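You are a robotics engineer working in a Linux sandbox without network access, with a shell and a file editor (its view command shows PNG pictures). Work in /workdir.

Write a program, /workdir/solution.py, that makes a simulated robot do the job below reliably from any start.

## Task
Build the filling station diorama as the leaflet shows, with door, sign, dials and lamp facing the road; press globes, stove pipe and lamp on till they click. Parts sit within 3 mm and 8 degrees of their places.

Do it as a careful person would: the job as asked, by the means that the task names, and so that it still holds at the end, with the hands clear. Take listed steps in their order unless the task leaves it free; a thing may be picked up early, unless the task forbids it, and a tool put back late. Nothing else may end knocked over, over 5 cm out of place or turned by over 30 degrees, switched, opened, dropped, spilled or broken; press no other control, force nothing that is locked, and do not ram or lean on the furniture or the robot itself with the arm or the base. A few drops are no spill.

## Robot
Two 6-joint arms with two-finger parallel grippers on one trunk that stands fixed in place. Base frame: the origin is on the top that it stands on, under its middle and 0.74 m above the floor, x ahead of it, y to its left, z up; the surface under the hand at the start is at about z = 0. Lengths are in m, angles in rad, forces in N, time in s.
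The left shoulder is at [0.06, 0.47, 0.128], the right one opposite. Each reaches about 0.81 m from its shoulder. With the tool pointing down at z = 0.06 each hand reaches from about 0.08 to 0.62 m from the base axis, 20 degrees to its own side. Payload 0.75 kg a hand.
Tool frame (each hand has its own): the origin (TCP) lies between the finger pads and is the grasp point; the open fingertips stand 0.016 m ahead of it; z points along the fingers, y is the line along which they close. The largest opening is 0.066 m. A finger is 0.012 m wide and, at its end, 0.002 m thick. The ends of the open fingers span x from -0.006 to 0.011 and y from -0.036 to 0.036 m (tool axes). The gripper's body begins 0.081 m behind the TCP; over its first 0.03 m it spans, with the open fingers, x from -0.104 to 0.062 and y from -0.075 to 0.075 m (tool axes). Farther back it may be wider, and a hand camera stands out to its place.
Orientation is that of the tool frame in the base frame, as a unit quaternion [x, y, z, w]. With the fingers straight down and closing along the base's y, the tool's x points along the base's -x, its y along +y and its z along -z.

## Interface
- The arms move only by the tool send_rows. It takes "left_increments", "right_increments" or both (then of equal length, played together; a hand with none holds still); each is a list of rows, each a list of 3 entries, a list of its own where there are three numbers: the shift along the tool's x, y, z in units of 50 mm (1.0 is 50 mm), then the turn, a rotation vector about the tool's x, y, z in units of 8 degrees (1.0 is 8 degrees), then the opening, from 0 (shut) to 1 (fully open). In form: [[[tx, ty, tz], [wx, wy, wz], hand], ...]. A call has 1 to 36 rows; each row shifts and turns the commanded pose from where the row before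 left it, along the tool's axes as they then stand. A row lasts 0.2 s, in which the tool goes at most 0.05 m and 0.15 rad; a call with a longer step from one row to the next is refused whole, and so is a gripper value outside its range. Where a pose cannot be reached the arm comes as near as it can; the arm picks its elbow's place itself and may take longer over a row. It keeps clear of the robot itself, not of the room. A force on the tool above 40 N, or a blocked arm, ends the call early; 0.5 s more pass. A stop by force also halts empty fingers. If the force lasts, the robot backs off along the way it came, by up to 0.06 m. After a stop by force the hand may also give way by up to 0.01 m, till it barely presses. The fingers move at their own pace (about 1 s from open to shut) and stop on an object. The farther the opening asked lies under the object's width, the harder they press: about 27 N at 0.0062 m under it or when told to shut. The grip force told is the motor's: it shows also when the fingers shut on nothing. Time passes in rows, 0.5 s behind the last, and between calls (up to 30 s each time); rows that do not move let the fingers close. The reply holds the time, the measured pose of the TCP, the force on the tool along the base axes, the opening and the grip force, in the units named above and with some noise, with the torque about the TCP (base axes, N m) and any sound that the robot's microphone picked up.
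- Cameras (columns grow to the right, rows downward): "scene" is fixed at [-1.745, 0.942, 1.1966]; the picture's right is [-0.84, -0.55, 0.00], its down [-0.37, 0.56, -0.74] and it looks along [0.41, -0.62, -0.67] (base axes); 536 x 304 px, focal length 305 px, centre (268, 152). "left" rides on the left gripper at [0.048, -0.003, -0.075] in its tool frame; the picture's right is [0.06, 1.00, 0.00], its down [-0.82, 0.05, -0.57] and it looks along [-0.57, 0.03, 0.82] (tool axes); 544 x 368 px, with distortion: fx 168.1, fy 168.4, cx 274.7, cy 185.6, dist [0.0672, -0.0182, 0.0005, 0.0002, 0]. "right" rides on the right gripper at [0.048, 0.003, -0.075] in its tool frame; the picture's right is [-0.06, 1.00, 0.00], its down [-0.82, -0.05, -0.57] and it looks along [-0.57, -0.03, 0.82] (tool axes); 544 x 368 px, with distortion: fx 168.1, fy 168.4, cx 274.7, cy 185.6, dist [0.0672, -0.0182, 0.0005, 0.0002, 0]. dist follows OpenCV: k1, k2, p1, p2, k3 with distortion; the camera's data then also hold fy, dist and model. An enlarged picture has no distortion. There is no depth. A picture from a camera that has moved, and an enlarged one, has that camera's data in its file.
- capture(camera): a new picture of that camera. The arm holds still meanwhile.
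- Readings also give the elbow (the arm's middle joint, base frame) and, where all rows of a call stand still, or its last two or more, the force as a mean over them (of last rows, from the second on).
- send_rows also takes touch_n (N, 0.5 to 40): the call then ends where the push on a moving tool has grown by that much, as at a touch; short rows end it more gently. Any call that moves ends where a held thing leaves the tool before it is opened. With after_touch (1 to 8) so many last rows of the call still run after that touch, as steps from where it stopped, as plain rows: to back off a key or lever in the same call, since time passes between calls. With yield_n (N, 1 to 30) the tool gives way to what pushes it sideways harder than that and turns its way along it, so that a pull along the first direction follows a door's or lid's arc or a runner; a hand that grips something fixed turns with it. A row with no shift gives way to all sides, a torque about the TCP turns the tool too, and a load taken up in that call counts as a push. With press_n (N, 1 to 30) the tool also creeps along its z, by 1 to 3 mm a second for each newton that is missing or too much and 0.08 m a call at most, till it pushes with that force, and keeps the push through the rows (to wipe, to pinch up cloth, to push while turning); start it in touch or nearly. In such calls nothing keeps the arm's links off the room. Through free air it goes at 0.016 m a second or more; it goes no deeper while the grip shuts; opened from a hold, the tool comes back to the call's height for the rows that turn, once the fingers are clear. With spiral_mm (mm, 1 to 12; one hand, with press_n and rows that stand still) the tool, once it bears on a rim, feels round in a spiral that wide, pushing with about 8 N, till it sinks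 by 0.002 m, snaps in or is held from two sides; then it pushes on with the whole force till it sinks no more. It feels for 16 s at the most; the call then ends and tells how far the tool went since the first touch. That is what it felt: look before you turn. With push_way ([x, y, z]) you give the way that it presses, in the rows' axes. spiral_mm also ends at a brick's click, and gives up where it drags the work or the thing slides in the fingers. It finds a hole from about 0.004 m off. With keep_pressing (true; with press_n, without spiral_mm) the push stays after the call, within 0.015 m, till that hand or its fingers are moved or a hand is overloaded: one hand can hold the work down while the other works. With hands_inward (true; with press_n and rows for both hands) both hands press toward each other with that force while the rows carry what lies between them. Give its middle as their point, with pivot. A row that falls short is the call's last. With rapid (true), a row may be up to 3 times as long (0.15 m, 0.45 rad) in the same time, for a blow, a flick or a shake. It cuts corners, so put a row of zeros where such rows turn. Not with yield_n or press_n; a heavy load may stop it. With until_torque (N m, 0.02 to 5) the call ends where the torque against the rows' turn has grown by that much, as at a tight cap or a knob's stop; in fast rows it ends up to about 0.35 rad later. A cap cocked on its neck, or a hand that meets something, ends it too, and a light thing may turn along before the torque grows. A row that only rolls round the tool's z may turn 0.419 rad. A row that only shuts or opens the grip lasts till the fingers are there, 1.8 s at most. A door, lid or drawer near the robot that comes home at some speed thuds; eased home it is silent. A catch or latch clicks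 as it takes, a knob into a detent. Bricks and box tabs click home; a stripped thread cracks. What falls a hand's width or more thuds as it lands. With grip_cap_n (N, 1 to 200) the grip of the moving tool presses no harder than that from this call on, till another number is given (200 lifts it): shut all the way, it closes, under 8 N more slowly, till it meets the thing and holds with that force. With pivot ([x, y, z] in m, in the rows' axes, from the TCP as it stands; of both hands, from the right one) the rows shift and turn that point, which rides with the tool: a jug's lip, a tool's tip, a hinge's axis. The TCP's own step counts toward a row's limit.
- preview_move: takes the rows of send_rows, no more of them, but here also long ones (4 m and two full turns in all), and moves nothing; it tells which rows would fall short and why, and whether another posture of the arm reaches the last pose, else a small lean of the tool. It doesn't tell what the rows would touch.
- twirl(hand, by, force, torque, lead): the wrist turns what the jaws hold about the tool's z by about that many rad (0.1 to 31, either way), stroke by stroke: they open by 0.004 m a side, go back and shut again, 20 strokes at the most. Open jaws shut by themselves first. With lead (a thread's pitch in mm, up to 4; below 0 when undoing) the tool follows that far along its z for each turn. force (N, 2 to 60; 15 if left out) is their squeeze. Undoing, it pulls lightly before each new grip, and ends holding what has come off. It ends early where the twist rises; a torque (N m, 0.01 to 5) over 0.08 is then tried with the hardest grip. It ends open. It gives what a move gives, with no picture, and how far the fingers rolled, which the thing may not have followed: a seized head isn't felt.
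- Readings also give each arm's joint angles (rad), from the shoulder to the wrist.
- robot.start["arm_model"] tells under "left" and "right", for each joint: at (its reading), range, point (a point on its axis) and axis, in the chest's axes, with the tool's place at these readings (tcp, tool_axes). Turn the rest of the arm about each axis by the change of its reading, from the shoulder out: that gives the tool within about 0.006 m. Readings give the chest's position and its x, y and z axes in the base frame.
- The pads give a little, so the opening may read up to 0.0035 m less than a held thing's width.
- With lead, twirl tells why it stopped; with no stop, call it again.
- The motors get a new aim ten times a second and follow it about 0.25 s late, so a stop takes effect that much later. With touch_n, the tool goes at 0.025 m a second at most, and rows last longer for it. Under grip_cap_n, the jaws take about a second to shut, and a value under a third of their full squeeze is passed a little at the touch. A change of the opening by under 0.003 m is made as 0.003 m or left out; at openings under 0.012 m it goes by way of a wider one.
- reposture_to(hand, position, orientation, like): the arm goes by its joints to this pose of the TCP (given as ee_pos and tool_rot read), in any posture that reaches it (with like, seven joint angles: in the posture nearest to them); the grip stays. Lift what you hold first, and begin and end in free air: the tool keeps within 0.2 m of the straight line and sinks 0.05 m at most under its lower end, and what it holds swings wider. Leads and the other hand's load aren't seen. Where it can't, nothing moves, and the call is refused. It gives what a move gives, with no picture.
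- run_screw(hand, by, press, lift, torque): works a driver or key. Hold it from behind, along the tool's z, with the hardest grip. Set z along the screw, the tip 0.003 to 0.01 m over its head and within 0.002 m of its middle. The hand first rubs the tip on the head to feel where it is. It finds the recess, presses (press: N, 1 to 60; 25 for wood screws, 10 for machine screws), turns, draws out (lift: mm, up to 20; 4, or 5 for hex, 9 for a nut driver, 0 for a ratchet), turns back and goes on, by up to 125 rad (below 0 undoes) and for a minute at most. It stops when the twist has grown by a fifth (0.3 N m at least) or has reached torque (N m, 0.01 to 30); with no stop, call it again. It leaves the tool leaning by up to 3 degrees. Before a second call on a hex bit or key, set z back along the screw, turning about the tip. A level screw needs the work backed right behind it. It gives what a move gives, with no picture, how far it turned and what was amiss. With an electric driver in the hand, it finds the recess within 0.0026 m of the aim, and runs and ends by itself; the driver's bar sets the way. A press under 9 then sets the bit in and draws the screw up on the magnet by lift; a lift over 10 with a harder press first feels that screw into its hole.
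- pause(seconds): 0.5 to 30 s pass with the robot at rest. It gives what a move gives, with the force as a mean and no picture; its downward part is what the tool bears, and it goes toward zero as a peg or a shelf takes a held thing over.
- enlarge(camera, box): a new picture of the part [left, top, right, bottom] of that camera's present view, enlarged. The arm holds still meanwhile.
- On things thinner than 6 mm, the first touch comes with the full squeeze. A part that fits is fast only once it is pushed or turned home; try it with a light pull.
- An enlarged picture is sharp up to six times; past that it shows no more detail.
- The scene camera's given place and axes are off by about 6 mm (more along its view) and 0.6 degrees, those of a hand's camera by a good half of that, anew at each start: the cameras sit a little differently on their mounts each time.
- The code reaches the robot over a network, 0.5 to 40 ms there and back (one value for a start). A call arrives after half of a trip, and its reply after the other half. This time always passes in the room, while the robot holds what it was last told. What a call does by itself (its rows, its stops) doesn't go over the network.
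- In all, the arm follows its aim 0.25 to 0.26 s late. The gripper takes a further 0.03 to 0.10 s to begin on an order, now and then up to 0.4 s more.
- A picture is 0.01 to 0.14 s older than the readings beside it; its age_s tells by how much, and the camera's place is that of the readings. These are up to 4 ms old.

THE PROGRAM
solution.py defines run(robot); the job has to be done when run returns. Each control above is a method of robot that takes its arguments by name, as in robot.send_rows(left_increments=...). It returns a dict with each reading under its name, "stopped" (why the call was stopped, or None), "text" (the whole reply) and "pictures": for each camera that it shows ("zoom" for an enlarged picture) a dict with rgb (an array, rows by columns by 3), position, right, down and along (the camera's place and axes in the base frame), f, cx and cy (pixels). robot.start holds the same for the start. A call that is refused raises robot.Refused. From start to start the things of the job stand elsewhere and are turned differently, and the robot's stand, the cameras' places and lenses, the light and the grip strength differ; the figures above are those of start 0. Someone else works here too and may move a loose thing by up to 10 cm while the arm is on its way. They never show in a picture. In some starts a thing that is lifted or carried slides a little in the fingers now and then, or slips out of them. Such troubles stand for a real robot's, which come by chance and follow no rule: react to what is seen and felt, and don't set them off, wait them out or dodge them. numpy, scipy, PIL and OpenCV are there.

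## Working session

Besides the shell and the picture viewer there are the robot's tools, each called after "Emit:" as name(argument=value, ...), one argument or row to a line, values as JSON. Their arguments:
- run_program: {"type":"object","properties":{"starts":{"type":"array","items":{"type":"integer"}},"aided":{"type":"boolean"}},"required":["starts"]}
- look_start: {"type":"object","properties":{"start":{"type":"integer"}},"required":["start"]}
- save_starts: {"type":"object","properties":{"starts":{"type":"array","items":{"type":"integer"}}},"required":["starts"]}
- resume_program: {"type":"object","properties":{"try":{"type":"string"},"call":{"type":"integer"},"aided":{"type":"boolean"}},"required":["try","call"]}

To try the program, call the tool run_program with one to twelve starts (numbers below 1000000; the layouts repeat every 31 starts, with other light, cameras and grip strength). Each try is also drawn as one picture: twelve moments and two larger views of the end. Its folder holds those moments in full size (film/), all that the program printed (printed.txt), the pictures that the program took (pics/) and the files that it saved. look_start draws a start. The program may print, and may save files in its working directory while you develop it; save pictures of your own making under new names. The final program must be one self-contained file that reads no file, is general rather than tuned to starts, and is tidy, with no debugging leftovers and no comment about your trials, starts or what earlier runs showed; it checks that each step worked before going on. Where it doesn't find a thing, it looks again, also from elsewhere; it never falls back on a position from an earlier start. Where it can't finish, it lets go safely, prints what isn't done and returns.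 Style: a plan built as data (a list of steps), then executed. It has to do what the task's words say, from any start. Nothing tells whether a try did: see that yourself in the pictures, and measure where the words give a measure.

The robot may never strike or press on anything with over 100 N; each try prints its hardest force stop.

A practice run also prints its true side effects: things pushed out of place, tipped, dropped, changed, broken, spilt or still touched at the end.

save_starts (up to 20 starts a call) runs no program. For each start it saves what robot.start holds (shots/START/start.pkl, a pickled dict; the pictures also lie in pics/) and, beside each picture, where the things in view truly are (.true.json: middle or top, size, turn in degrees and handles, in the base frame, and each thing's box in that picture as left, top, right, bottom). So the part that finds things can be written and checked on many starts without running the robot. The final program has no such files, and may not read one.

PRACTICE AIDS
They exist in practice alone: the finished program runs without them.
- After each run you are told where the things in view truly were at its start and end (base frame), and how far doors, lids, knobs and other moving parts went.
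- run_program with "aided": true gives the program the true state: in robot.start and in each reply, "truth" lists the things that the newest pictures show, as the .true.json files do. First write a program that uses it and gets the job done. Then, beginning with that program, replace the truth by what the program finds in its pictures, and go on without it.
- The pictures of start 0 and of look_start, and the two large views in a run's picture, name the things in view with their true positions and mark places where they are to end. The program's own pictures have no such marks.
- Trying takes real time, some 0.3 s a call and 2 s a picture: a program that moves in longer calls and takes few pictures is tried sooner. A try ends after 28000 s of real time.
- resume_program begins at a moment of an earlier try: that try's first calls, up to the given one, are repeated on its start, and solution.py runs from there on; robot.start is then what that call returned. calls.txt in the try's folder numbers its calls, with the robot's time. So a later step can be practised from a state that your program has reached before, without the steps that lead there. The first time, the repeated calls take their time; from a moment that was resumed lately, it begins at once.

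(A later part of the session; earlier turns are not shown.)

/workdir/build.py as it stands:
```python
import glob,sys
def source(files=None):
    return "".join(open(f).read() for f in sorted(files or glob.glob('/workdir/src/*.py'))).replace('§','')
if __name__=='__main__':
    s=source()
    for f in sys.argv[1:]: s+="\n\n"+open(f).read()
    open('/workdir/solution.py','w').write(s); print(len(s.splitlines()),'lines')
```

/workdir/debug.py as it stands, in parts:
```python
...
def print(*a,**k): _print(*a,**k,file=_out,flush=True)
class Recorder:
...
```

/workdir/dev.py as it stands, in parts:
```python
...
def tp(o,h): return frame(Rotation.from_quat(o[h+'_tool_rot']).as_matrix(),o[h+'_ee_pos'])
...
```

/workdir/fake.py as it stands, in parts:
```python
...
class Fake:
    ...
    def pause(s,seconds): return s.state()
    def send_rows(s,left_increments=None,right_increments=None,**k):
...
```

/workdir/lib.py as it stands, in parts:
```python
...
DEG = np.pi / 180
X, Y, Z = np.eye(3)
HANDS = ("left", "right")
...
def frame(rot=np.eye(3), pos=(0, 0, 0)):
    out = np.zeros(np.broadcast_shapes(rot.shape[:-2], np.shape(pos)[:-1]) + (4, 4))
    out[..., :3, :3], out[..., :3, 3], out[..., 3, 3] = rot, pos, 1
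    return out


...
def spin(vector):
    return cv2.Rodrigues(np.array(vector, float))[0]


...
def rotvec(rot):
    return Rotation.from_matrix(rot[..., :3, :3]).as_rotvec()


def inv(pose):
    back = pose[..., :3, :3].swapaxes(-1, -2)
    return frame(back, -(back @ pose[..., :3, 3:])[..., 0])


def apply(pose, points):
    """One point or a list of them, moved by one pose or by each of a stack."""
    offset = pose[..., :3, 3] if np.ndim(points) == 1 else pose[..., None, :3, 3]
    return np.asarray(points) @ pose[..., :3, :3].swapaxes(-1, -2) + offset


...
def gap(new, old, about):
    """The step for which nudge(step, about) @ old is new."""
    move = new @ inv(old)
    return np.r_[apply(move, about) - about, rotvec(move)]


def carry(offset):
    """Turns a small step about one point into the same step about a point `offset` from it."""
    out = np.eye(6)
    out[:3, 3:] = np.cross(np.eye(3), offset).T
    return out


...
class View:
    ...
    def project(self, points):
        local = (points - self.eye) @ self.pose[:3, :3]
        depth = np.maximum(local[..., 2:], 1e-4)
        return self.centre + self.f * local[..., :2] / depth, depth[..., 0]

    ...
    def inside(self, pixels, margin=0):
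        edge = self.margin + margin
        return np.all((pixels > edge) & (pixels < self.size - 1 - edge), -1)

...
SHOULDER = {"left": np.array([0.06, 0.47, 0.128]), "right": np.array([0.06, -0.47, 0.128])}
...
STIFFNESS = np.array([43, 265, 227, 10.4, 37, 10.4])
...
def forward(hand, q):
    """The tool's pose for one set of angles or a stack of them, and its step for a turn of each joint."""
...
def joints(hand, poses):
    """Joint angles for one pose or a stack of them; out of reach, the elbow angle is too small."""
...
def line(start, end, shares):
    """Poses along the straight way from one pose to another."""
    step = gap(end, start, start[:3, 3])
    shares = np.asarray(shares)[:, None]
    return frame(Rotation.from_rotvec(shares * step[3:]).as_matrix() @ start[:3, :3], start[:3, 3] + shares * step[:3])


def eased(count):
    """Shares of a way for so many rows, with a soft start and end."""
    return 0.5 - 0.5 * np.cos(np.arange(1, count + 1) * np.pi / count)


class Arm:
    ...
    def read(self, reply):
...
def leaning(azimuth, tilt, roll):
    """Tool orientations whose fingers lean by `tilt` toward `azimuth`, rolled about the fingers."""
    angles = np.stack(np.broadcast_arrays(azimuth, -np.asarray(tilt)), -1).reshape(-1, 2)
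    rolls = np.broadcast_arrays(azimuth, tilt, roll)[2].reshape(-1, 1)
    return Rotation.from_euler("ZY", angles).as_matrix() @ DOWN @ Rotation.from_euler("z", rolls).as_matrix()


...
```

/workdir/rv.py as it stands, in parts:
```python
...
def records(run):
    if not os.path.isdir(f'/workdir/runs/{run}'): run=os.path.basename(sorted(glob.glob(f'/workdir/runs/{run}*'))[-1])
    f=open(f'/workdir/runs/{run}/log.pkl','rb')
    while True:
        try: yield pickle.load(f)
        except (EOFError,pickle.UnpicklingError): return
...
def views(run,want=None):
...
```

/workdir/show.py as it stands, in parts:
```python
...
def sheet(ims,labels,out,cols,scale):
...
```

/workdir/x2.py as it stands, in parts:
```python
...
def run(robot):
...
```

View /workdir/v/a.png

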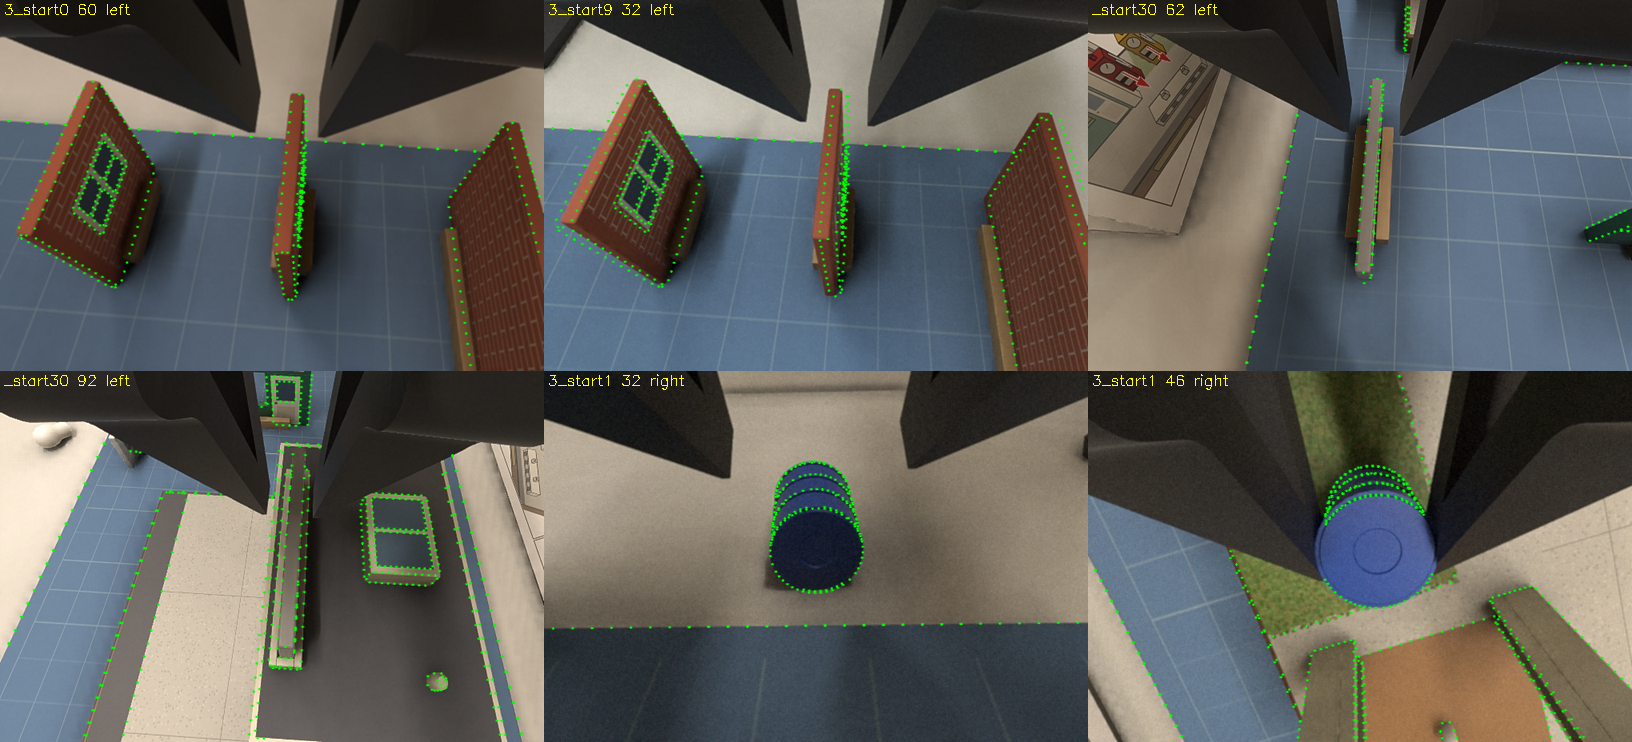

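```bash
cd /workdir; cat > crop.py <<'E'
from rv import *
def crops(run,point,rad,n=3,size=260,calls=None):
    out=[]
    for v in views(run,calls).values():
        if not v.things: continue
        pt=point(v) if callable(point) else np.array(point)
        p,d=v.project(pt[None]); r=rad*v.f/d[0]
        if d[0]>.03 and v.inside(p,r*.5)[0]:
            M=np.float32([[-size/2/r,0,size/2+p[0,0]*size/2/r],[0,-size/2/r,size/2+p[0,1]*size/2/r]])
            im=cv2.warpAffine(np.clip(v.rgb*v.gain,0,255).astype(np.uint8)[...,::-1].copy(),M,(size,size),flags=cv2.INTER_CUBIC)
            out.append((-r,f'{run[-7:]} {v.n}',im))
    return [(l,i) for _,l,i in sorted(out,key=lambda x:x[0])[:n]]
E
python - <<'E'
from crop import *
C=crops('013_start0',[.27,-.356,.03],.025,2)+crops('013_start30',[.268,-.435,.03],.025,2)+crops('013_start1',[.274,-.425,.014],.028,5,calls=set(range(15,35)))+crops('013_start1',lambda v:apply(v.things['base'],np.array([.032,.046,.035])),.028,3,calls={45,42,43,64})
sheet([cv2.pow(i/255.,.7)*255 for l,i in C],[l for l,i in C],'v/a.png',6,1)
E
```

```text
(no output)
```

View /workdir/v/a.png

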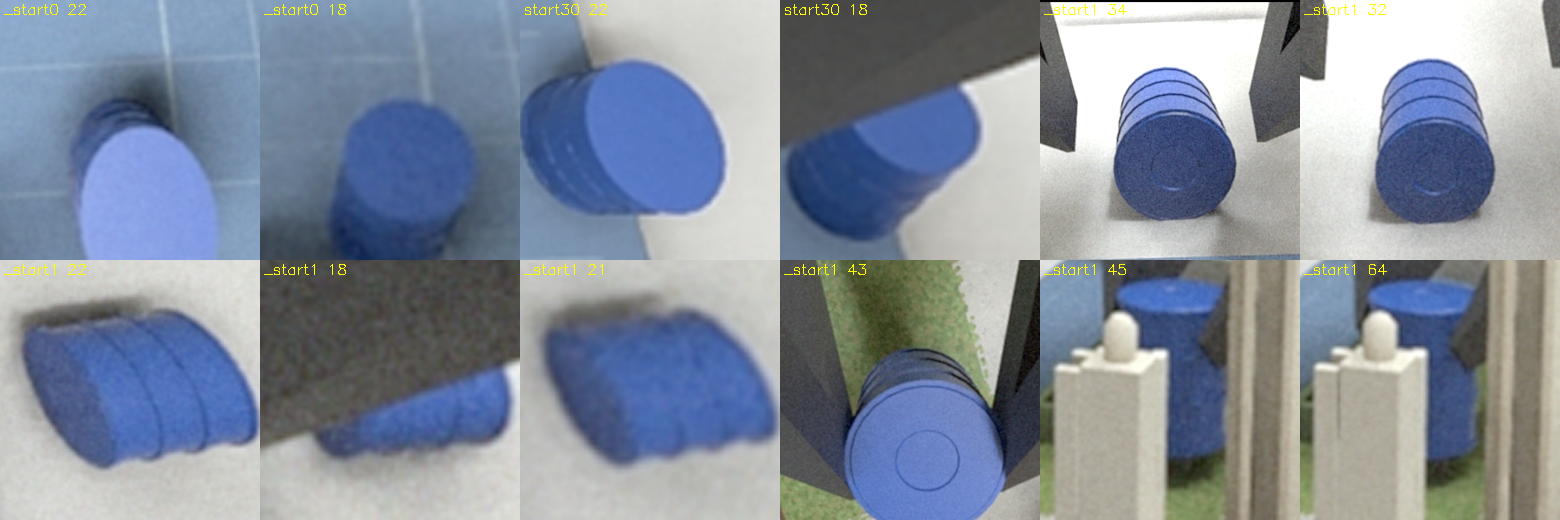

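```bash
cd /workdir; cat > jl.py <<'E'
"joint log: per send_rows call the commanded and read joints, torque"
from rv import *
def jlog(run):
    R=list(records(run)); S=R[0][2]; C={h:tp(S,h) for h in HANDS}; Q={h:joints(h,C[h]) for h in HANDS}; out=[]
    for r in R:
        if r[1]=='call' and r[2]=='send_rows':
            for h in HANDS:
                rows=r[3].get(h+'_increments')
                if not rows: continue
                path=[joints(h,C[h])]
                for t,w,g in rows: C[h]=C[h]@frame(spin(np.array(w)*8*DEG),np.array(t)*.05); path.append(joints(h,C[h]))
                q=joints(h,tp(r[4],h)); J=forward(h,q)[1]
                out.append(dict(n=r[0],h=h,path=np.array(path),cmd=path[-1],q=q,q0=Q[h],tau=J.T@np.r_[r[4][h+'_wrist_force'],r[4][h+'_torque']],J=J,stop=r[4]['stopped'],F=np.array(r[4][h+'_wrist_force']))); Q[h]=q
                if r[4]['stopped']: C[h]=tp(r[4],h)
    return out
if __name__=='__main__':
    np.set_printoptions(precision=1,suppress=True,linewidth=200,formatter={'float':lambda x:'%6.1f'%x})
    for e in jlog(sys.argv[1]):
        if e['n'] in eval(sys.argv[2]): print('%3d'%e['n'],e['h'][0],len(e['path'])-1,'dcmd',((e['cmd']-e['path'][0])*1e3).clip(-999,999)[[0,1,2,4]],'dq',((e['q']-e['q0'])*1e3).clip(-999,999)[[0,1,2,4]],'lead',((e['cmd']-e['q'])*1e3)[[0,1,2,4]],'tau/kp',(-e['tau']/STIFFNESS*1e3)[[0,1,2,4]])
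E
python jl.py 013_start0 "range(30,58)"; python jl.py 013_start30 "range(39,56)"
```

```text
 30 l 25 dcmd [-886.6  455.2 -111.4 -315.1] dq [-900.4  440.5 -106.7 -326.9] lead [  -6.1   11.2  -10.4    3.4] tau/kp [  -5.1   -0.5   -5.6  -25.9]
 32 l 4 dcmd [ -14.2   53.4  107.9 -161.5] dq [ -19.0   53.8   93.3 -155.9] lead [  -1.3   10.7    4.3   -2.1] tau/kp [  -5.1    4.4    5.1   -5.6]
 34 l 1 dcmd [  16.2   12.3    7.6  -12.0] dq [  11.4   10.1   12.5  -20.1] lead [   3.6   12.9   -0.7    6.0] tau/kp [   7.5    3.9    6.3    2.2]
 35 l 1 dcmd [  -0.1  -23.7  -12.7   14.1] dq [   3.2   -2.5   -2.8   14.0] lead [   0.3   -8.3  -10.6    6.0] tau/kp [  -0.7   -5.1   -4.0   14.1]
 36 l 1 dcmd [  -7.5   -0.4   -2.1  -11.9] dq [  -3.2   -2.3   -4.1   -5.1] lead [  -4.0   -6.4   -8.6   -0.8] tau/kp [  -0.8   -4.8   -3.3    2.2]
 37 l 4 dcmd [  -2.9   58.6   37.8  -63.2] dq [  -7.4   41.5   24.8  -63.8] lead [   0.5   10.7    4.4   -0.2] tau/kp [   7.4    4.0    5.7    0.2]
 38 l 1 dcmd [   8.2  -24.0    4.5    2.5] dq [   5.6   -5.9    5.3   -1.4] lead [   3.1   -7.3    3.6    3.8] tau/kp [   4.5   -0.7   12.4   52.9]
 39 l 2 dcmd [   0.0    0.0    0.0    0.0] dq [   0.3   -3.8    2.6   -1.6] lead [   2.8   -3.5    1.0    5.4] tau/kp [  -3.5    1.7   11.0   30.9]
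 40 l 6 dcmd [  -3.3  -64.2  -45.2   99.3] dq [   2.7  -61.2  -31.0   94.4] lead [  -3.2   -6.5  -13.2   10.3] tau/kp [   2.0   -5.3   -4.7   12.6]
 42 l 27 dcmd [-330.7  999.0 -999.0  517.6] dq [-332.0  999.0 -999.0  548.9] lead [  -1.8  -39.2   29.0  -21.0] tau/kp [   7.9    5.7   22.8  151.7]
 45 l 2 dcmd [   9.2  -35.1   96.4  -88.8] dq [   2.7  -47.8  122.0 -106.5] lead [   4.8  -26.5    3.4   -3.3] tau/kp [ -10.6    6.0   24.9  149.8]
 48 l 1 dcmd [   0.7   27.2  -13.8    5.3] dq [   4.2   -1.1   -9.1    5.3] lead [   1.2    1.8   -1.3   -3.3] tau/kp [  12.2  -11.3  -22.3 -109.2]
 49 l 1 dcmd [  -8.0   10.3   10.4   -6.7] dq [  -3.4   10.1   -1.1   -2.4] lead [  -3.4    2.0   10.2   -7.6] tau/kp [   3.0    5.2    2.2   -8.8]
 50 l 1 dcmd [  -0.2    0.2    4.0   -2.3] dq [  -0.3    2.8   -0.7   -2.1] lead [  -3.3   -0.6   14.8   -7.7] tau/kp [ -12.8    6.6    5.9   11.5]
 51 l 1 dcmd [   0.6  -23.7    4.4    0.0] dq [  -1.2   -4.2   17.0   -8.1] lead [  -1.6  -20.1    2.2    0.4] tau/kp [   2.1    5.8   20.4  117.1]
 52 l 3 dcmd [   5.4   24.9   11.5  -16.3] dq [   2.5   -0.8   11.3  -15.7] lead [   1.3    5.6    2.3   -0.1] tau/kp [  -3.3    8.5    9.9   31.0]
 53 l 2 dcmd [  -6.4    2.3   17.4  -19.8] dq [  -0.2    1.0   16.7  -17.5] lead [  -4.8    6.8    2.9   -2.4] tau/kp [  -5.1   26.8   27.8   77.7]
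 54 l 3 dcmd [   4.4  -16.9   -2.9    4.7] dq [   0.4   -0.2    0.2   -0.2] lead [  -0.9   -9.8   -0.2    2.5] tau/kp [  -0.8    0.6    4.4   31.4]
 55 l 2 dcmd [   0.0    0.0    0.0    0.0] dq [   0.1   -0.4    1.1   -0.7] lead [  -1.0   -9.4   -1.3    3.1] tau/kp [  -5.1    4.7    6.6   27.3]
 56 l 5 dcmd [   7.3  -34.4  -78.4   99.7] dq [   5.2  -10.8  -84.3  109.3] lead [   1.1  -33.0    4.6   -6.5] tau/kp [  10.1  -11.6   -4.1   23.7]
 39 r 5 dcmd [  -0.4  -52.4  -32.6   81.0] dq [  -4.6  -42.8  -19.7   75.2] lead [   5.2  -15.6   -9.2    1.4] tau/kp [   5.5   -9.9   -7.6    7.0]
 41 r 17 dcmd [ 599.4  658.0 -999.0  728.3] dq [ 600.2  650.9 -999.0  744.7] lead [   4.4   -8.6   17.4  -15.0] tau/kp [  -1.2  -11.0  -19.8 -114.4]
 44 r 3 dcmd [   2.8 -104.4  214.1 -147.4] dq [   5.4  -67.3  190.5 -138.6] lead [   1.9  -45.7   41.1  -23.7] tau/kp [   6.1    8.2   26.1  153.3]
 47 r 1 dcmd [ -10.5  -22.6   36.3  -16.3] dq [  -5.6  -27.2   45.4  -21.8] lead [  -2.9  -41.1   32.0  -18.2] tau/kp [  11.3    8.2   27.1  154.0]
 48 r 4 dcmd [  -0.1   -3.3   25.4  -24.0] dq [  -1.4   -9.4   31.2  -24.1] lead [  -1.6  -34.9   26.2  -18.1] tau/kp [  20.6    5.0   20.8  119.1]
 49 r 1 dcmd [   6.2   26.8  -38.3   33.5] dq [   0.6   -1.1  -19.3   18.5] lead [   4.0   -7.1    7.2   -3.1] tau/kp [   8.6   -8.1  -16.4  -77.9]
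 50 r 1 dcmd [   0.7   13.4  -17.6    9.3] dq [   1.2   18.4  -32.1   24.3] lead [   3.4  -12.1   21.7  -18.1] tau/kp [  -9.1  -11.9  -24.0 -117.4]
 51 r 1 dcmd [  -5.0  -23.9   21.5  -20.7] dq [  -1.8    0.9   13.6  -19.3] lead [   0.3  -36.9   29.6  -19.4] tau/kp [   4.0    9.0   25.9  142.3]
 52 r 1 dcmd [   4.9   -5.8    0.6   10.6] dq [   0.5   -2.3    4.7    0.0] lead [   4.7  -40.5   25.5   -8.9] tau/kp [  19.7    2.9   18.2  121.1]
 53 r 3 dcmd [   0.9   -6.8   28.0  -29.6] dq [   0.5  -10.7   32.4  -25.6] lead [   5.1  -36.6   21.1  -12.9] tau/kp [  20.6    9.1   27.7  150.0]
 54 r 2 dcmd [  -1.7   -3.6   24.9  -21.2] dq [   0.9  -15.2   35.4  -28.0] lead [   2.6  -25.0   10.6   -6.2] tau/kp [  -2.8    9.3   26.7  137.1]
 55 r 3 dcmd [  -0.7   -2.1    9.7   -5.4] dq [   0.4   -5.7    9.8   -6.1] lead [   1.5  -21.4   10.6   -5.5] tau/kp [   2.1    8.5   21.8  105.7]
```

```bash
cd /workdir; cat > x3.py <<'E'
def run(robot):
    robot=Recorder(robot); st=int(_os.getcwd().split('start')[-1]); rng=np.random.default_rng(st)
    S=robot.start; C={h:joints(h,frame(Rotation.from_quat(S[h+'_tool_rot']).as_matrix(),S[h+'_ee_pos'])) for h in HANDS}
    def go(G,n):
        kw={}
        for h in HANDS:
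            P=forward(h,C[h]+np.r_[0,eased(n)][:,None]*(G[h]-C[h]))[0]; D=inv(P[:-1])@P[1:]; C[h]=G[h]
            kw[h+'_increments']=[[(d[:3,3]/.05).tolist(),(rotvec(d)/(8*DEG)).tolist(),.5] for d in D]
        return robot.send_rows(**kw)
    for r,tilt in ((.36,0),(.5,10),(.59,25),(.5,45)):
        Q={}
        for h,s in zip(HANDS,(1,-1)):
            az=-s*.45; Q[h]=joints(h,frame(leaning(az+(r==.5 and tilt==45)*s*.8,tilt*DEG,0)[0],SHOULDER[h]*[1,1,0]+[r*np.cos(az),r*np.sin(az),.15]))
        go(Q,24); robot.pause(seconds=.5); robot.pause(seconds=2); robot.pause(seconds=5)
        for k in range(36):
            G={h:Q[h]+np.clip(C[h]-Q[h]+(rng.random(6)<.7)*rng.uniform(-1,1,6)*[.012,.04,.03,.015,.02,.015]*rng.choice([.3,1]),-.06,.06) for h in HANDS}
            go(G,rng.choice([1,3]))
            if k%4==0: robot.pause(seconds=.5); robot.pause(seconds=2)
E
python build.py debug.py x3.py; python fake.py 3; ls runs/999_start3
```

```text
2101 lines
dbg.txt
log.pkl
```

Emit:
run_program(
  starts=[3,8],
)

```text
start 3: the program ran to its end; ended at 318 s after 232 calls; force stops 0; side effects: none; picture: runs/014_start3/film.png
truly, at the start (base frame, m): shop counter middle [0.225, 0.351, 0.024], turned -94.0 degrees; brick back wall middle [0.427, 0.311, 0.047], turned -90.0 degrees; brick side wall middle [0.355, 0.336, 0.047], turned -90.0 degrees; brick side wall middle [0.283, 0.336, 0.047], turned -90.0 degrees; shop front middle [0.295, 0.216, 0.047], turned 0.0 degrees; flat roof middle [0.407, -0.259, 0.02], turned -88.0 degrees; garage sign middle [0.427, 0.201, 0.024], turned -90.0 degrees; pump island middle [0.31, -0.254, 0.019], turned 86.0 degrees; yellow petrol pump middle [0.202, -0.063, 0.04], turned 83.0 degrees; oil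 drum middle [0.199, -0.39, 0.025], turned -80.0 degrees; picket fence middle [0.197, 0.196, 0.029], turned -90.0 degrees; stove pipe middle [0.453, -0.42, 0.008], turned -65.0 degrees; pump globe middle [0.27, 0.167, 0.018], turned 106.0 degrees; pump globe middle [0.195, 0.084, 0.018], turned -96.0 degrees; street lamp middle [0.326, -0.403, 0.013], turned -85.0 degrees; diorama base middle [0.325, -0.009, 0.059], turned -90.0 degrees
truly, at the end (base frame, m): shop counter middle [0.225, 0.351, 0.024], turned -94.0 degrees; brick back wall middle [0.427, 0.311, 0.047], turned -90.0 degrees; brick side wall middle [0.355, 0.336, 0.047], turned -90.0 degrees; brick side wall middle [0.283, 0.336, 0.047], turned -90.0 degrees; shop front middle [0.295, 0.216, 0.047], turned 0.0 degrees; flat roof middle [0.407, -0.259, 0.02], turned -88.0 degrees; garage sign middle [0.427, 0.201, 0.024], turned -90.0 degrees; pump island middle [0.31, -0.254, 0.019], turned 86.0 degrees; yellow petrol pump middle [0.202, -0.063, 0.04], turned 83.0 degrees; picket fence middle [0.197, 0.196, 0.029], turned -90.0 degrees; stove pipe middle [0.453, -0.42, 0.008], turned -65.0 degrees; pump globe middle [0.27, 0.167, 0.018], turned 106.0 degrees; pump globe middle [0.195, 0.084, 0.018], turned -96.0 degrees; street lamp middle [0.326, -0.403, 0.013], turned -85.0 degrees; diorama leaflet middle [0.604, 0.004, 0.133], turned -90.0 degrees; diorama base middle [0.325, -0.009, 0.059], turned -90.0 degrees

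start 8: the program ran to its end; ended at 319 s after 232 calls; force stops 0; side effects: none; picture: runs/014_start8/film.png
truly, at the start (base frame, m): shop counter middle [0.444, 0.324, 0.024], turned 81.0 degrees; brick back wall middle [0.477, 0.311, 0.047], turned -90.0 degrees; brick side wall middle [0.405, 0.336, 0.047], turned -90.0 degrees; brick side wall middle [0.333, 0.336, 0.047], turned -90.0 degrees; shop front middle [0.345, 0.216, 0.047], turned 0.0 degrees; flat roof middle [0.457, -0.259, 0.02], turned -88.0 degrees; garage sign middle [0.477, 0.201, 0.024], turned -90.0 degrees; pump island middle [0.36, -0.254, 0.019], turned 86.0 degrees; red petrol pump middle [0.241, -0.064, 0.04], turned 44.0 degrees; yellow petrol pump middle [0.239, -0.027, 0.04], turned 10.0 degrees; oil drum middle [0.236, -0.32, 0.025], turned 145.0 degrees; picket fence middle [0.247, 0.196, 0.029], turned -90.0 degrees; stove pipe middle [0.269, -0.424, 0.008], turned -75.0 degrees; pump globe middle [0.198, 0.214, 0.013], turned -118.0 degrees; pump globe middle [0.193, -0.091, 0.009], turned -18.0 degrees; street lamp middle [0.471, -0.386, 0.013], turned -75.0 degrees
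truly, at the end (base frame, m): shop counter middle [0.444, 0.324, 0.024], turned 81.0 degrees; brick back wall middle [0.477, 0.311, 0.047], turned -90.0 degrees; brick side wall middle [0.405, 0.336, 0.047], turned -90.0 degrees; brick side wall middle [0.333, 0.336, 0.047], turned -90.0 degrees; shop front middle [0.345, 0.216, 0.047], turned 0.0 degrees; flat roof middle [0.457, -0.259, 0.02], turned -88.0 degrees; garage sign middle [0.477, 0.201, 0.024], turned -90.0 degrees; pump island middle [0.36, -0.254, 0.019], turned 86.0 degrees; red petrol pump middle [0.241, -0.064, 0.04], turned 44.0 degrees; yellow petrol pump middle [0.239, -0.027, 0.04], turned 10.0 degrees; picket fence middle [0.247, 0.196, 0.029], turned -90.0 degrees; pump globe middle [0.198, 0.214, 0.013], turned -118.0 degrees; pump globe middle [0.193, -0.091, 0.009], turned -18.0 degrees; street lamp middle [0.471, -0.386, 0.013], turned -75.0 degrees; diorama leaflet middle [0.637, -0.023, 0.133], turned -89.0 degrees; diorama base middle [0.375, -0.009, 0.059], turned -90.0 degrees
```

```bash
cd /workdir; python -c "import matplotlib" 2>&1; cat > plot.py <<'E'
import numpy as np,cv2
def scatter(series,w=330,h=250,title='',xr=None,yr=None,lines=False):
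    im=np.full((h,w,3),255,np.uint8); X=np.concatenate([s[0] for s in series]); Y=np.concatenate([s[1] for s in series])
    xr=xr or (X.min(),X.max()); yr=yr or (Y.min(),Y.max())
    f=lambda x,y:(int(25+(x-xr[0])/(xr[1]-xr[0]+1e-9)*(w-35)),int(h-18-(y-yr[0])/(yr[1]-yr[0]+1e-9)*(h-35)))
    cv2.line(im,f(xr[0],0),f(xr[1],0),(200,200,200)); cv2.line(im,f(0,yr[0]),f(0,yr[1]),(200,200,200))
    for (x,y),c in zip(series,[(200,0,0),(0,150,0),(0,0,220),(0,150,200),(150,0,150),(0,0,0)]*3):
        P=[f(a,b) for a,b in zip(x,y)]
        for p in P: cv2.circle(im,p,2,c,-1)
        if lines: cv2.polylines(im,[np.int32(P)],False,c,1)
    for t,p in ((title,(60,12)),('%.3g'%yr[1],(0,14)),('%.3g'%yr[0],(0,h-18)),('%.3g'%xr[0],(22,h-4)),('%.3g'%xr[1],(w-40,h-4))): cv2.putText(im,t,p,0,.4,(0,0,0),1)
    return im
def save(rows,p='v/a.png'): cv2.imwrite(p,np.vstack([np.hstack(r) for r in rows]))
E
cat > t22.py <<'E'
from rv import *
from plot import *
def jq(o,h):
    a=o[h+'_joint angles']; s=-1 if h=='left' else 1
    return np.array([a[0],a[1],a[3],a[4],a[5],a[6]])
def data(run,h):
    R=list(records(run)); S=R[0][2]; C=tp(S,h); out=[]
    for r in R[1:]:
        if r[2]=='send_rows':
            for t,w,g in r[3][h+'_increments']: C=C@frame(spin(np.array(w)*8*DEG),np.array(t)*.05)
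        out.append(dict(kind=r[2],C=C,cmd=joints(h,C),q=joints(h,tp(r[4],h)),a=jq(r[4],h),t=r[4]['time'],T=tp(r[4],h),stop=r[4]['stopped'],F=r[4][h+'_wrist_force'],rows=len(r[3].get(h+'_increments',[]))))
    return out
if __name__=='__main__':
  np.set_printoptions(precision=1,suppress=True,linewidth=200,formatter={'float':lambda x:'%6.1f'%x})
  for h in HANDS:
    D=data('014_start3',h); print([(np.round(D[k]['q'],3).tolist(),D[k]['a'].tolist()) for k in (5,130)])
  for b in range(4):
    for k in range(4): print(D[58*b+k]['kind'],(D[58*b+k]['cmd']-D[58*b+k]['q'])*1e3,gap(D[58*b+k]['C'],D[58*b+k]['T'],D[58*b+k]['T'][:3,3])*1e3)
  rows=[]
  for run,h in (('014_start3','left'),('014_start3','right'),('014_start8','left')):
    D=data(run,h); r=[]
    for j in (0,1,2,3,4):
        S=[]
        for b in range(4):
            ks=[k for k in range(58*b+4,58*b+58) if D[k]['kind']=='send_rows']
            S.append((np.array([D[k]['q'][j]-D[k-1]['q'][j] for k in ks])*1e3,np.array([D[k]['cmd'][j]-D[k]['q'][j] for k in ks])*1e3))
        r.append(scatter(S,title=f'{run[-1]}{h[0]} j{j} lead vs dq'))
    rows.append(r)
  save(rows)
E
python t22.py
```

```text
Traceback (most recent call last):
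  File "<string>", line 1, in <module>
    import matplotlib
ModuleNotFoundError: No module named 'matplotlib'
[([-0.45, 0.037, 1.791, -0.01, 1.312, 0.001], [0.45, 0.038, 1.791, 0.009, 1.312, 0.0]), ([-0.455, 0.549, 1.122, -0.021, 1.058, 0.02], [0.456, 0.548, 1.122, 0.021, 1.058, -0.021])]
[([0.446, 0.04, 1.796, 0.008, 1.313, -0.002], [0.447, 0.04, 1.796, 0.007, 1.314, -0.002]), ([0.453, 0.538, 1.083, 0.007, 1.08, -0.003], [0.454, 0.539, 1.082, 0.005, 1.082, -0.003])]
send_rows [   0.4  -10.3    0.7   -8.8   -0.8    4.3] [   0.5   -1.5    3.5   -3.2  -13.0   -1.6]
pause [   0.5   -9.9   -0.1   -8.8   -0.3    4.4] [   0.6   -1.4    3.6   -3.2  -13.0   -1.6]
pause [   1.4   -7.6   -2.6  -10.3    2.3    5.7] [   0.8   -1.3    3.5   -5.6  -11.5   -1.6]
pause [   1.5   -6.2   -3.3  -10.4    1.6    3.9] [   1.1   -1.1    3.2   -5.6  -11.5    0.3]
send_rows [   0.7    1.5   -2.6   -7.4   -5.5    5.7] [   2.0   -0.2    0.3   -2.9   -8.7   -4.0]
pause [   0.6    1.1   -1.6   -7.4   -6.1    5.6] [   1.9   -0.3    0.2   -2.9   -8.7   -4.0]
pause [   0.7    0.0    0.7   -7.4   -7.4    5.7] [   1.6   -0.4   -0.0   -2.9   -8.7   -4.0]
pause [   0.4   -1.4    3.5   -7.4   -8.8    5.3] [   1.3   -0.7   -0.2   -2.9   -8.7   -4.0]
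send_rows [  -2.7   12.6    5.7   -9.4  -16.4   11.1] [   3.4   -2.0   -8.2   -5.0   -0.4  -12.2]
pause [  -2.8   12.7    5.6   -8.9  -14.6   10.8] [   3.1   -2.1   -8.4   -5.5    1.5  -12.1]
pause [  -1.5   14.3    2.9  -11.2  -11.2   12.8] [   2.9   -1.8   -8.6   -7.8    3.0  -12.4]
pause [  -0.6   15.0    2.0  -13.9   -8.3   16.9] [   2.6   -1.9   -8.9   -9.8    5.0  -15.1]
send_rows [   2.3  -16.5    5.1  -14.6   -1.8    5.9] [  -0.1   -0.4    7.9    2.0  -19.4    4.8]
pause [   2.3  -15.9    4.6  -14.6   -1.8    6.0] [   0.0   -0.3    7.8    2.0  -19.4    4.8]
pause [   2.0  -15.2    4.2  -14.8   -2.3    6.1] [   0.2   -0.3    7.6    2.0  -19.4    4.8]
pause [   2.0  -12.3    1.8  -15.7   -0.8    6.2] [   0.7   -0.2    7.1    0.2  -19.1    4.0]
```

View /workdir/v/a.png

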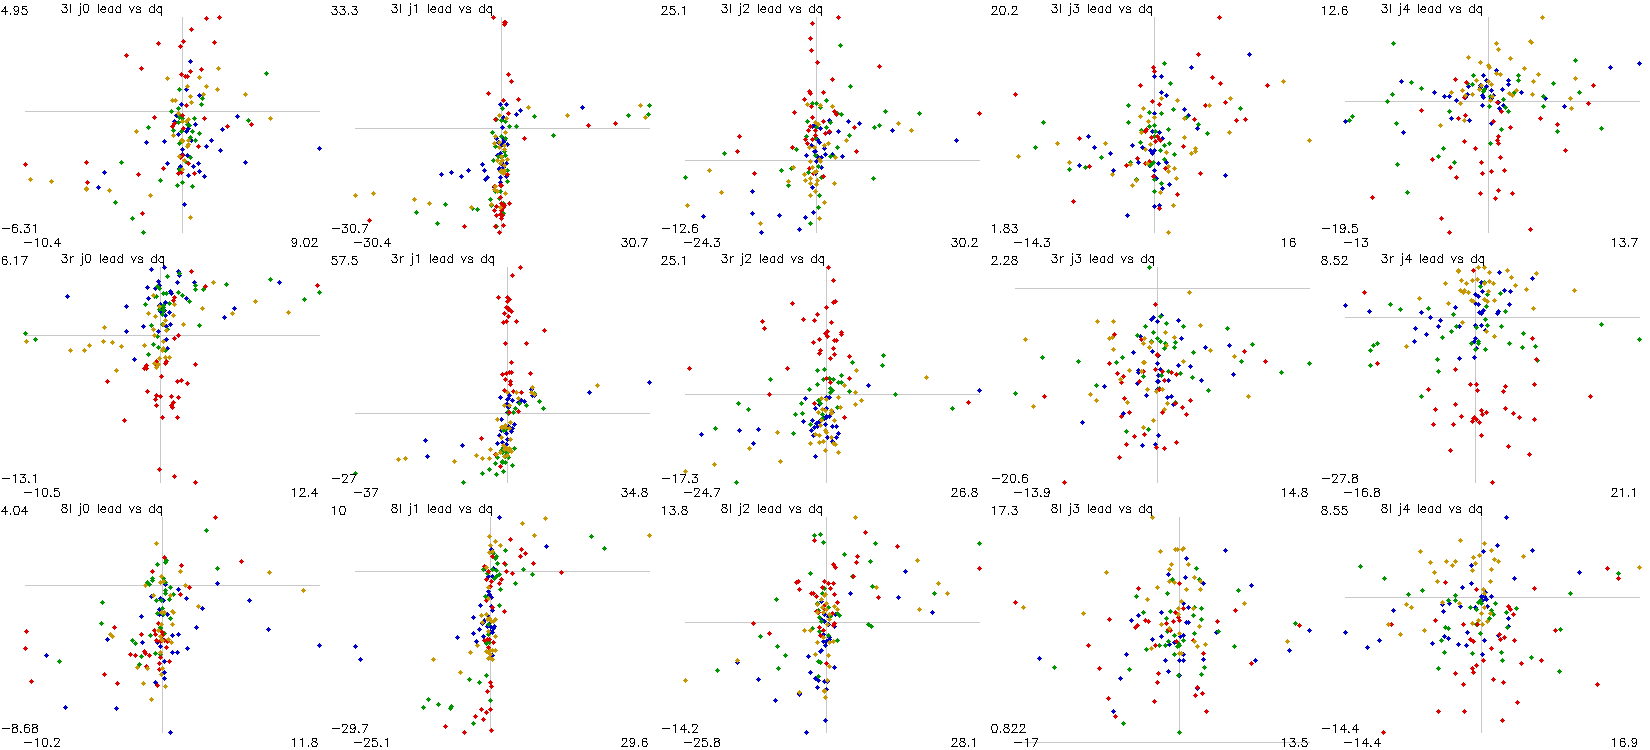

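```bash
cd /workdir; cat > t23.py <<'E'
from t22 import *
rows=[]
for run,h,b in (('014_start3','right',2),('014_start3','left',2),('014_start8','right',1)):
    D=data(run,h)[58*b:58*b+58]; r=[]; n=np.arange(len(D))
    for j in (0,1,2,4):
        m=D[0]['q'][j]
        r.append(scatter([(n,np.array([d[k][j]-m for d in D])*1e3) for k in('cmd','q')],410,260,title=f'{run[-1]}{h[0]} b{b} j{j} {m:.2f}',lines=True))
    rows.append(r); print([d['stop'] for d in D if d['stop']])
save(rows)
R=list(records('014_start3')); print(R[125][4]['text'][-400:])
E
python t23.py
```

```text
[]
[]
[]
.2]
right_finger_gap: 0.0328
right_grasp_force: 0.1
right_joint angles: [0.452, 0.536, 0.0, 1.087, 0.01, 1.075, -0.007]
right_elbow: [0.2441, -0.3811, 0.356]
left joints allow a turn about the tool's z of: [2.967, -2.967]
right joints allow a turn about the tool's z of: [2.967, -2.967]
chest position: [-0.0002, -0.0001, 0.1279]
chest axes: [[1.0, 0.0, 0.0007], [0.0, 1.0, 0.0], [-0.0007, 0.0, 1.0]]
```

View /workdir/v/a.png

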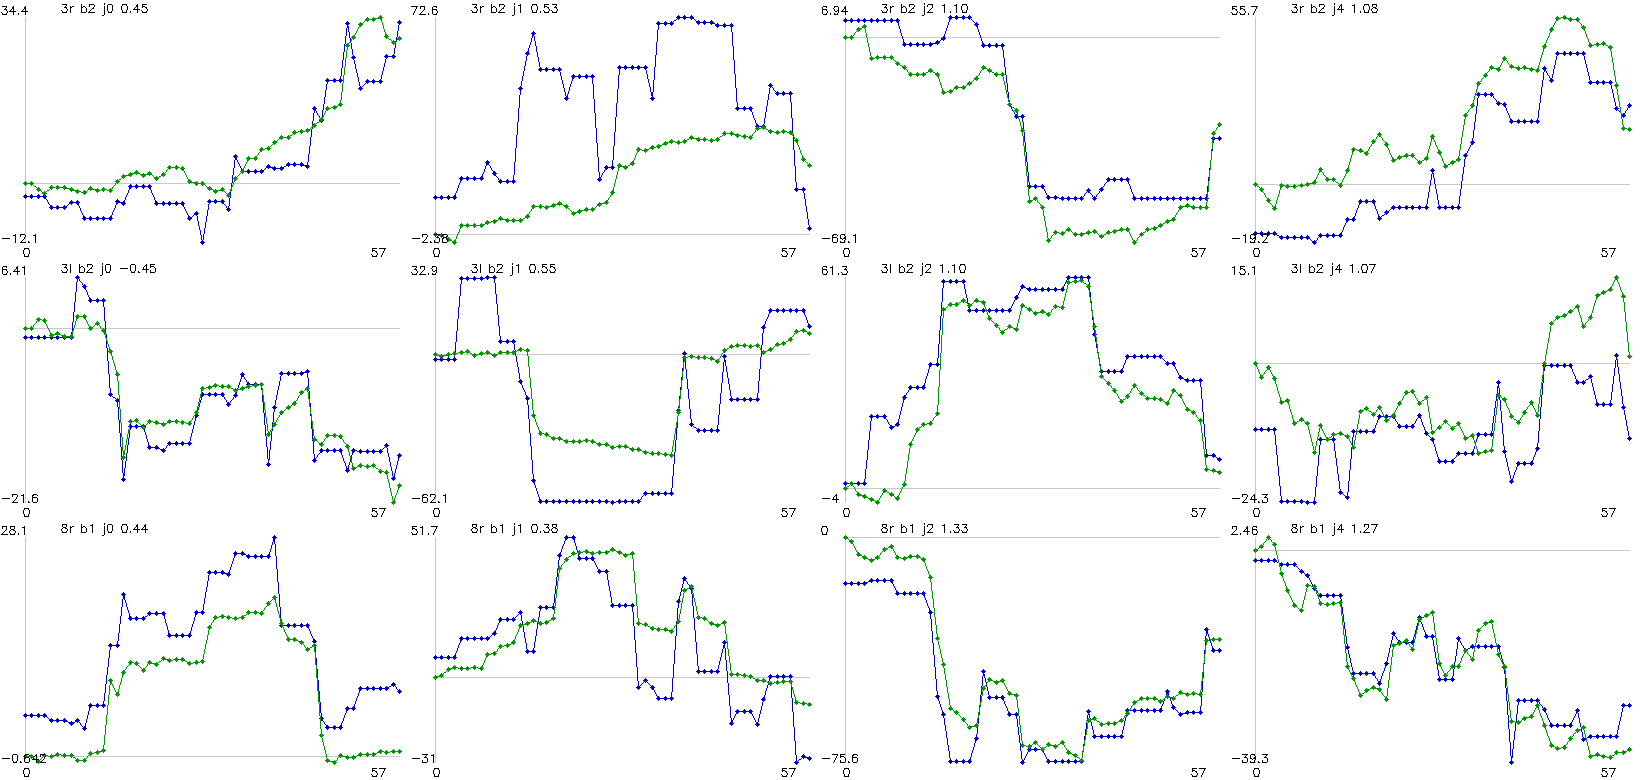

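```bash
cd /workdir; cat > t24.py <<'E'
from t22 import *
from jl import jlog
from scipy.optimize import least_squares
sets=[]
for run in ['013_start0','013_start1','013_start9','013_start30','014_start3','014_start8']:
    L=jlog(run); dbg=open(f'runs/{run}/dbg.txt').read()
    bad=set()
    for m in re.finditer(r'(peck|slide_home|bear|grip) (\d+)',dbg): bad.add(int(m.group(2)))
    if run[:3]=='014': bad=set(range(117,175))
    for h in HANDS: sets.append([e for e in L if e['h']==h and e['n'] not in bad])
def loads(q):
    e=0.3*np.sin(q[1])+0.05955*np.cos(q[1]); f=0.3*np.sin(q[1]+q[2]); T=forward('left',np.r_[0,q[1:]])[0]
    return e,f,0.2*T[0,2],T
rows=[];S={j:[] for j in range(6)}
for k,L in enumerate(sets):
    for e in L:
        a,f,t,T=loads(e['q']); J=e['J']; Ji=np.linalg.inv(J)@carry(forward(e['h'],e['q'])[0][:3,3]-[.3,0,.2])
        for j in range(6):
            dq=e['q'][j]-e['q0'][j]; last=e['path'][-1,j]-e['path'][max(len(e['path'])-5,0),j]
            if abs(dq)>[.003,.008,.008,.007,.007,.007][j] and dq*last>0 and abs(last)>.002 and e['q'][2]>.6:
                rows.append((k,j,np.sign(dq),a,f,t,J[2,j],(e['cmd']-e['q'])[j],*Ji[j]))
R=np.array(rows); k,j=R[:,0].astype(int),R[:,1].astype(int); d=R[:,2]
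g=np.where(j==1,R[:,3]+.6*R[:,4]+.15*R[:,5],np.where(j==2,.6*R[:,4]+.3*R[:,5],-R[:,6]*(j>2)))
A=np.zeros((len(R),24+6*len(sets))); i=np.arange(len(R))
A[i,4*j]=d; A[i,4*j+1]=d*abs(g); A[i,4*j+2]=g
for c in range(6): A[i,24+6*k+c]=R[:,8+c]
w=np.ones(len(R))
for _ in range(8):
    x=np.linalg.solve((A.T*w)@A+np.diag([1e-4]*24+[.3,.3,.3,.05,.05,.05]*len(sets)),(A.T*w)@R[:,7]); r=R[:,7]-A@x; w=1/(1+(r/.004)**2)
for c in range(6): print(c,(j==c).sum(),(x[4*c:4*c+3]*1e3).round(1),'g',np.percentile(abs(g[j==c]),[5,95]).round(2),'mad',np.median(abs(r[j==c]))*1482)
y=R[:,7]-A[:,24:]@x[24:]
save([[scatter([(g[m],y[m]*1e3) for s in(1,-1) for m in[(j==c)&(d==s)]],400,300,title=f'j{c} lead vs load') for c in (1,2,3,4)]])
E
python t24.py
```

```text
0 172 [1.9 0.  0. ] g [0. 0.] mad 1.701303384414155
1 152 [  3.7  28.3 -53.5] g [0.08 0.44] mad 2.2853301856426995
2 188 [  8.   -8.4 -42.2] g [0.15 0.2 ] mad 3.750246646521504
3 146 [  2.6  -9.1 -41.9] g [0.   0.12] mad 2.937436034301407
4 188 [  2.7   0.6 -39.4] g [0.   0.07] mad 3.7356036789645994
5 173 [ 1.8 -0.   0. ] g [0. 0.] mad 3.946349936610086
```

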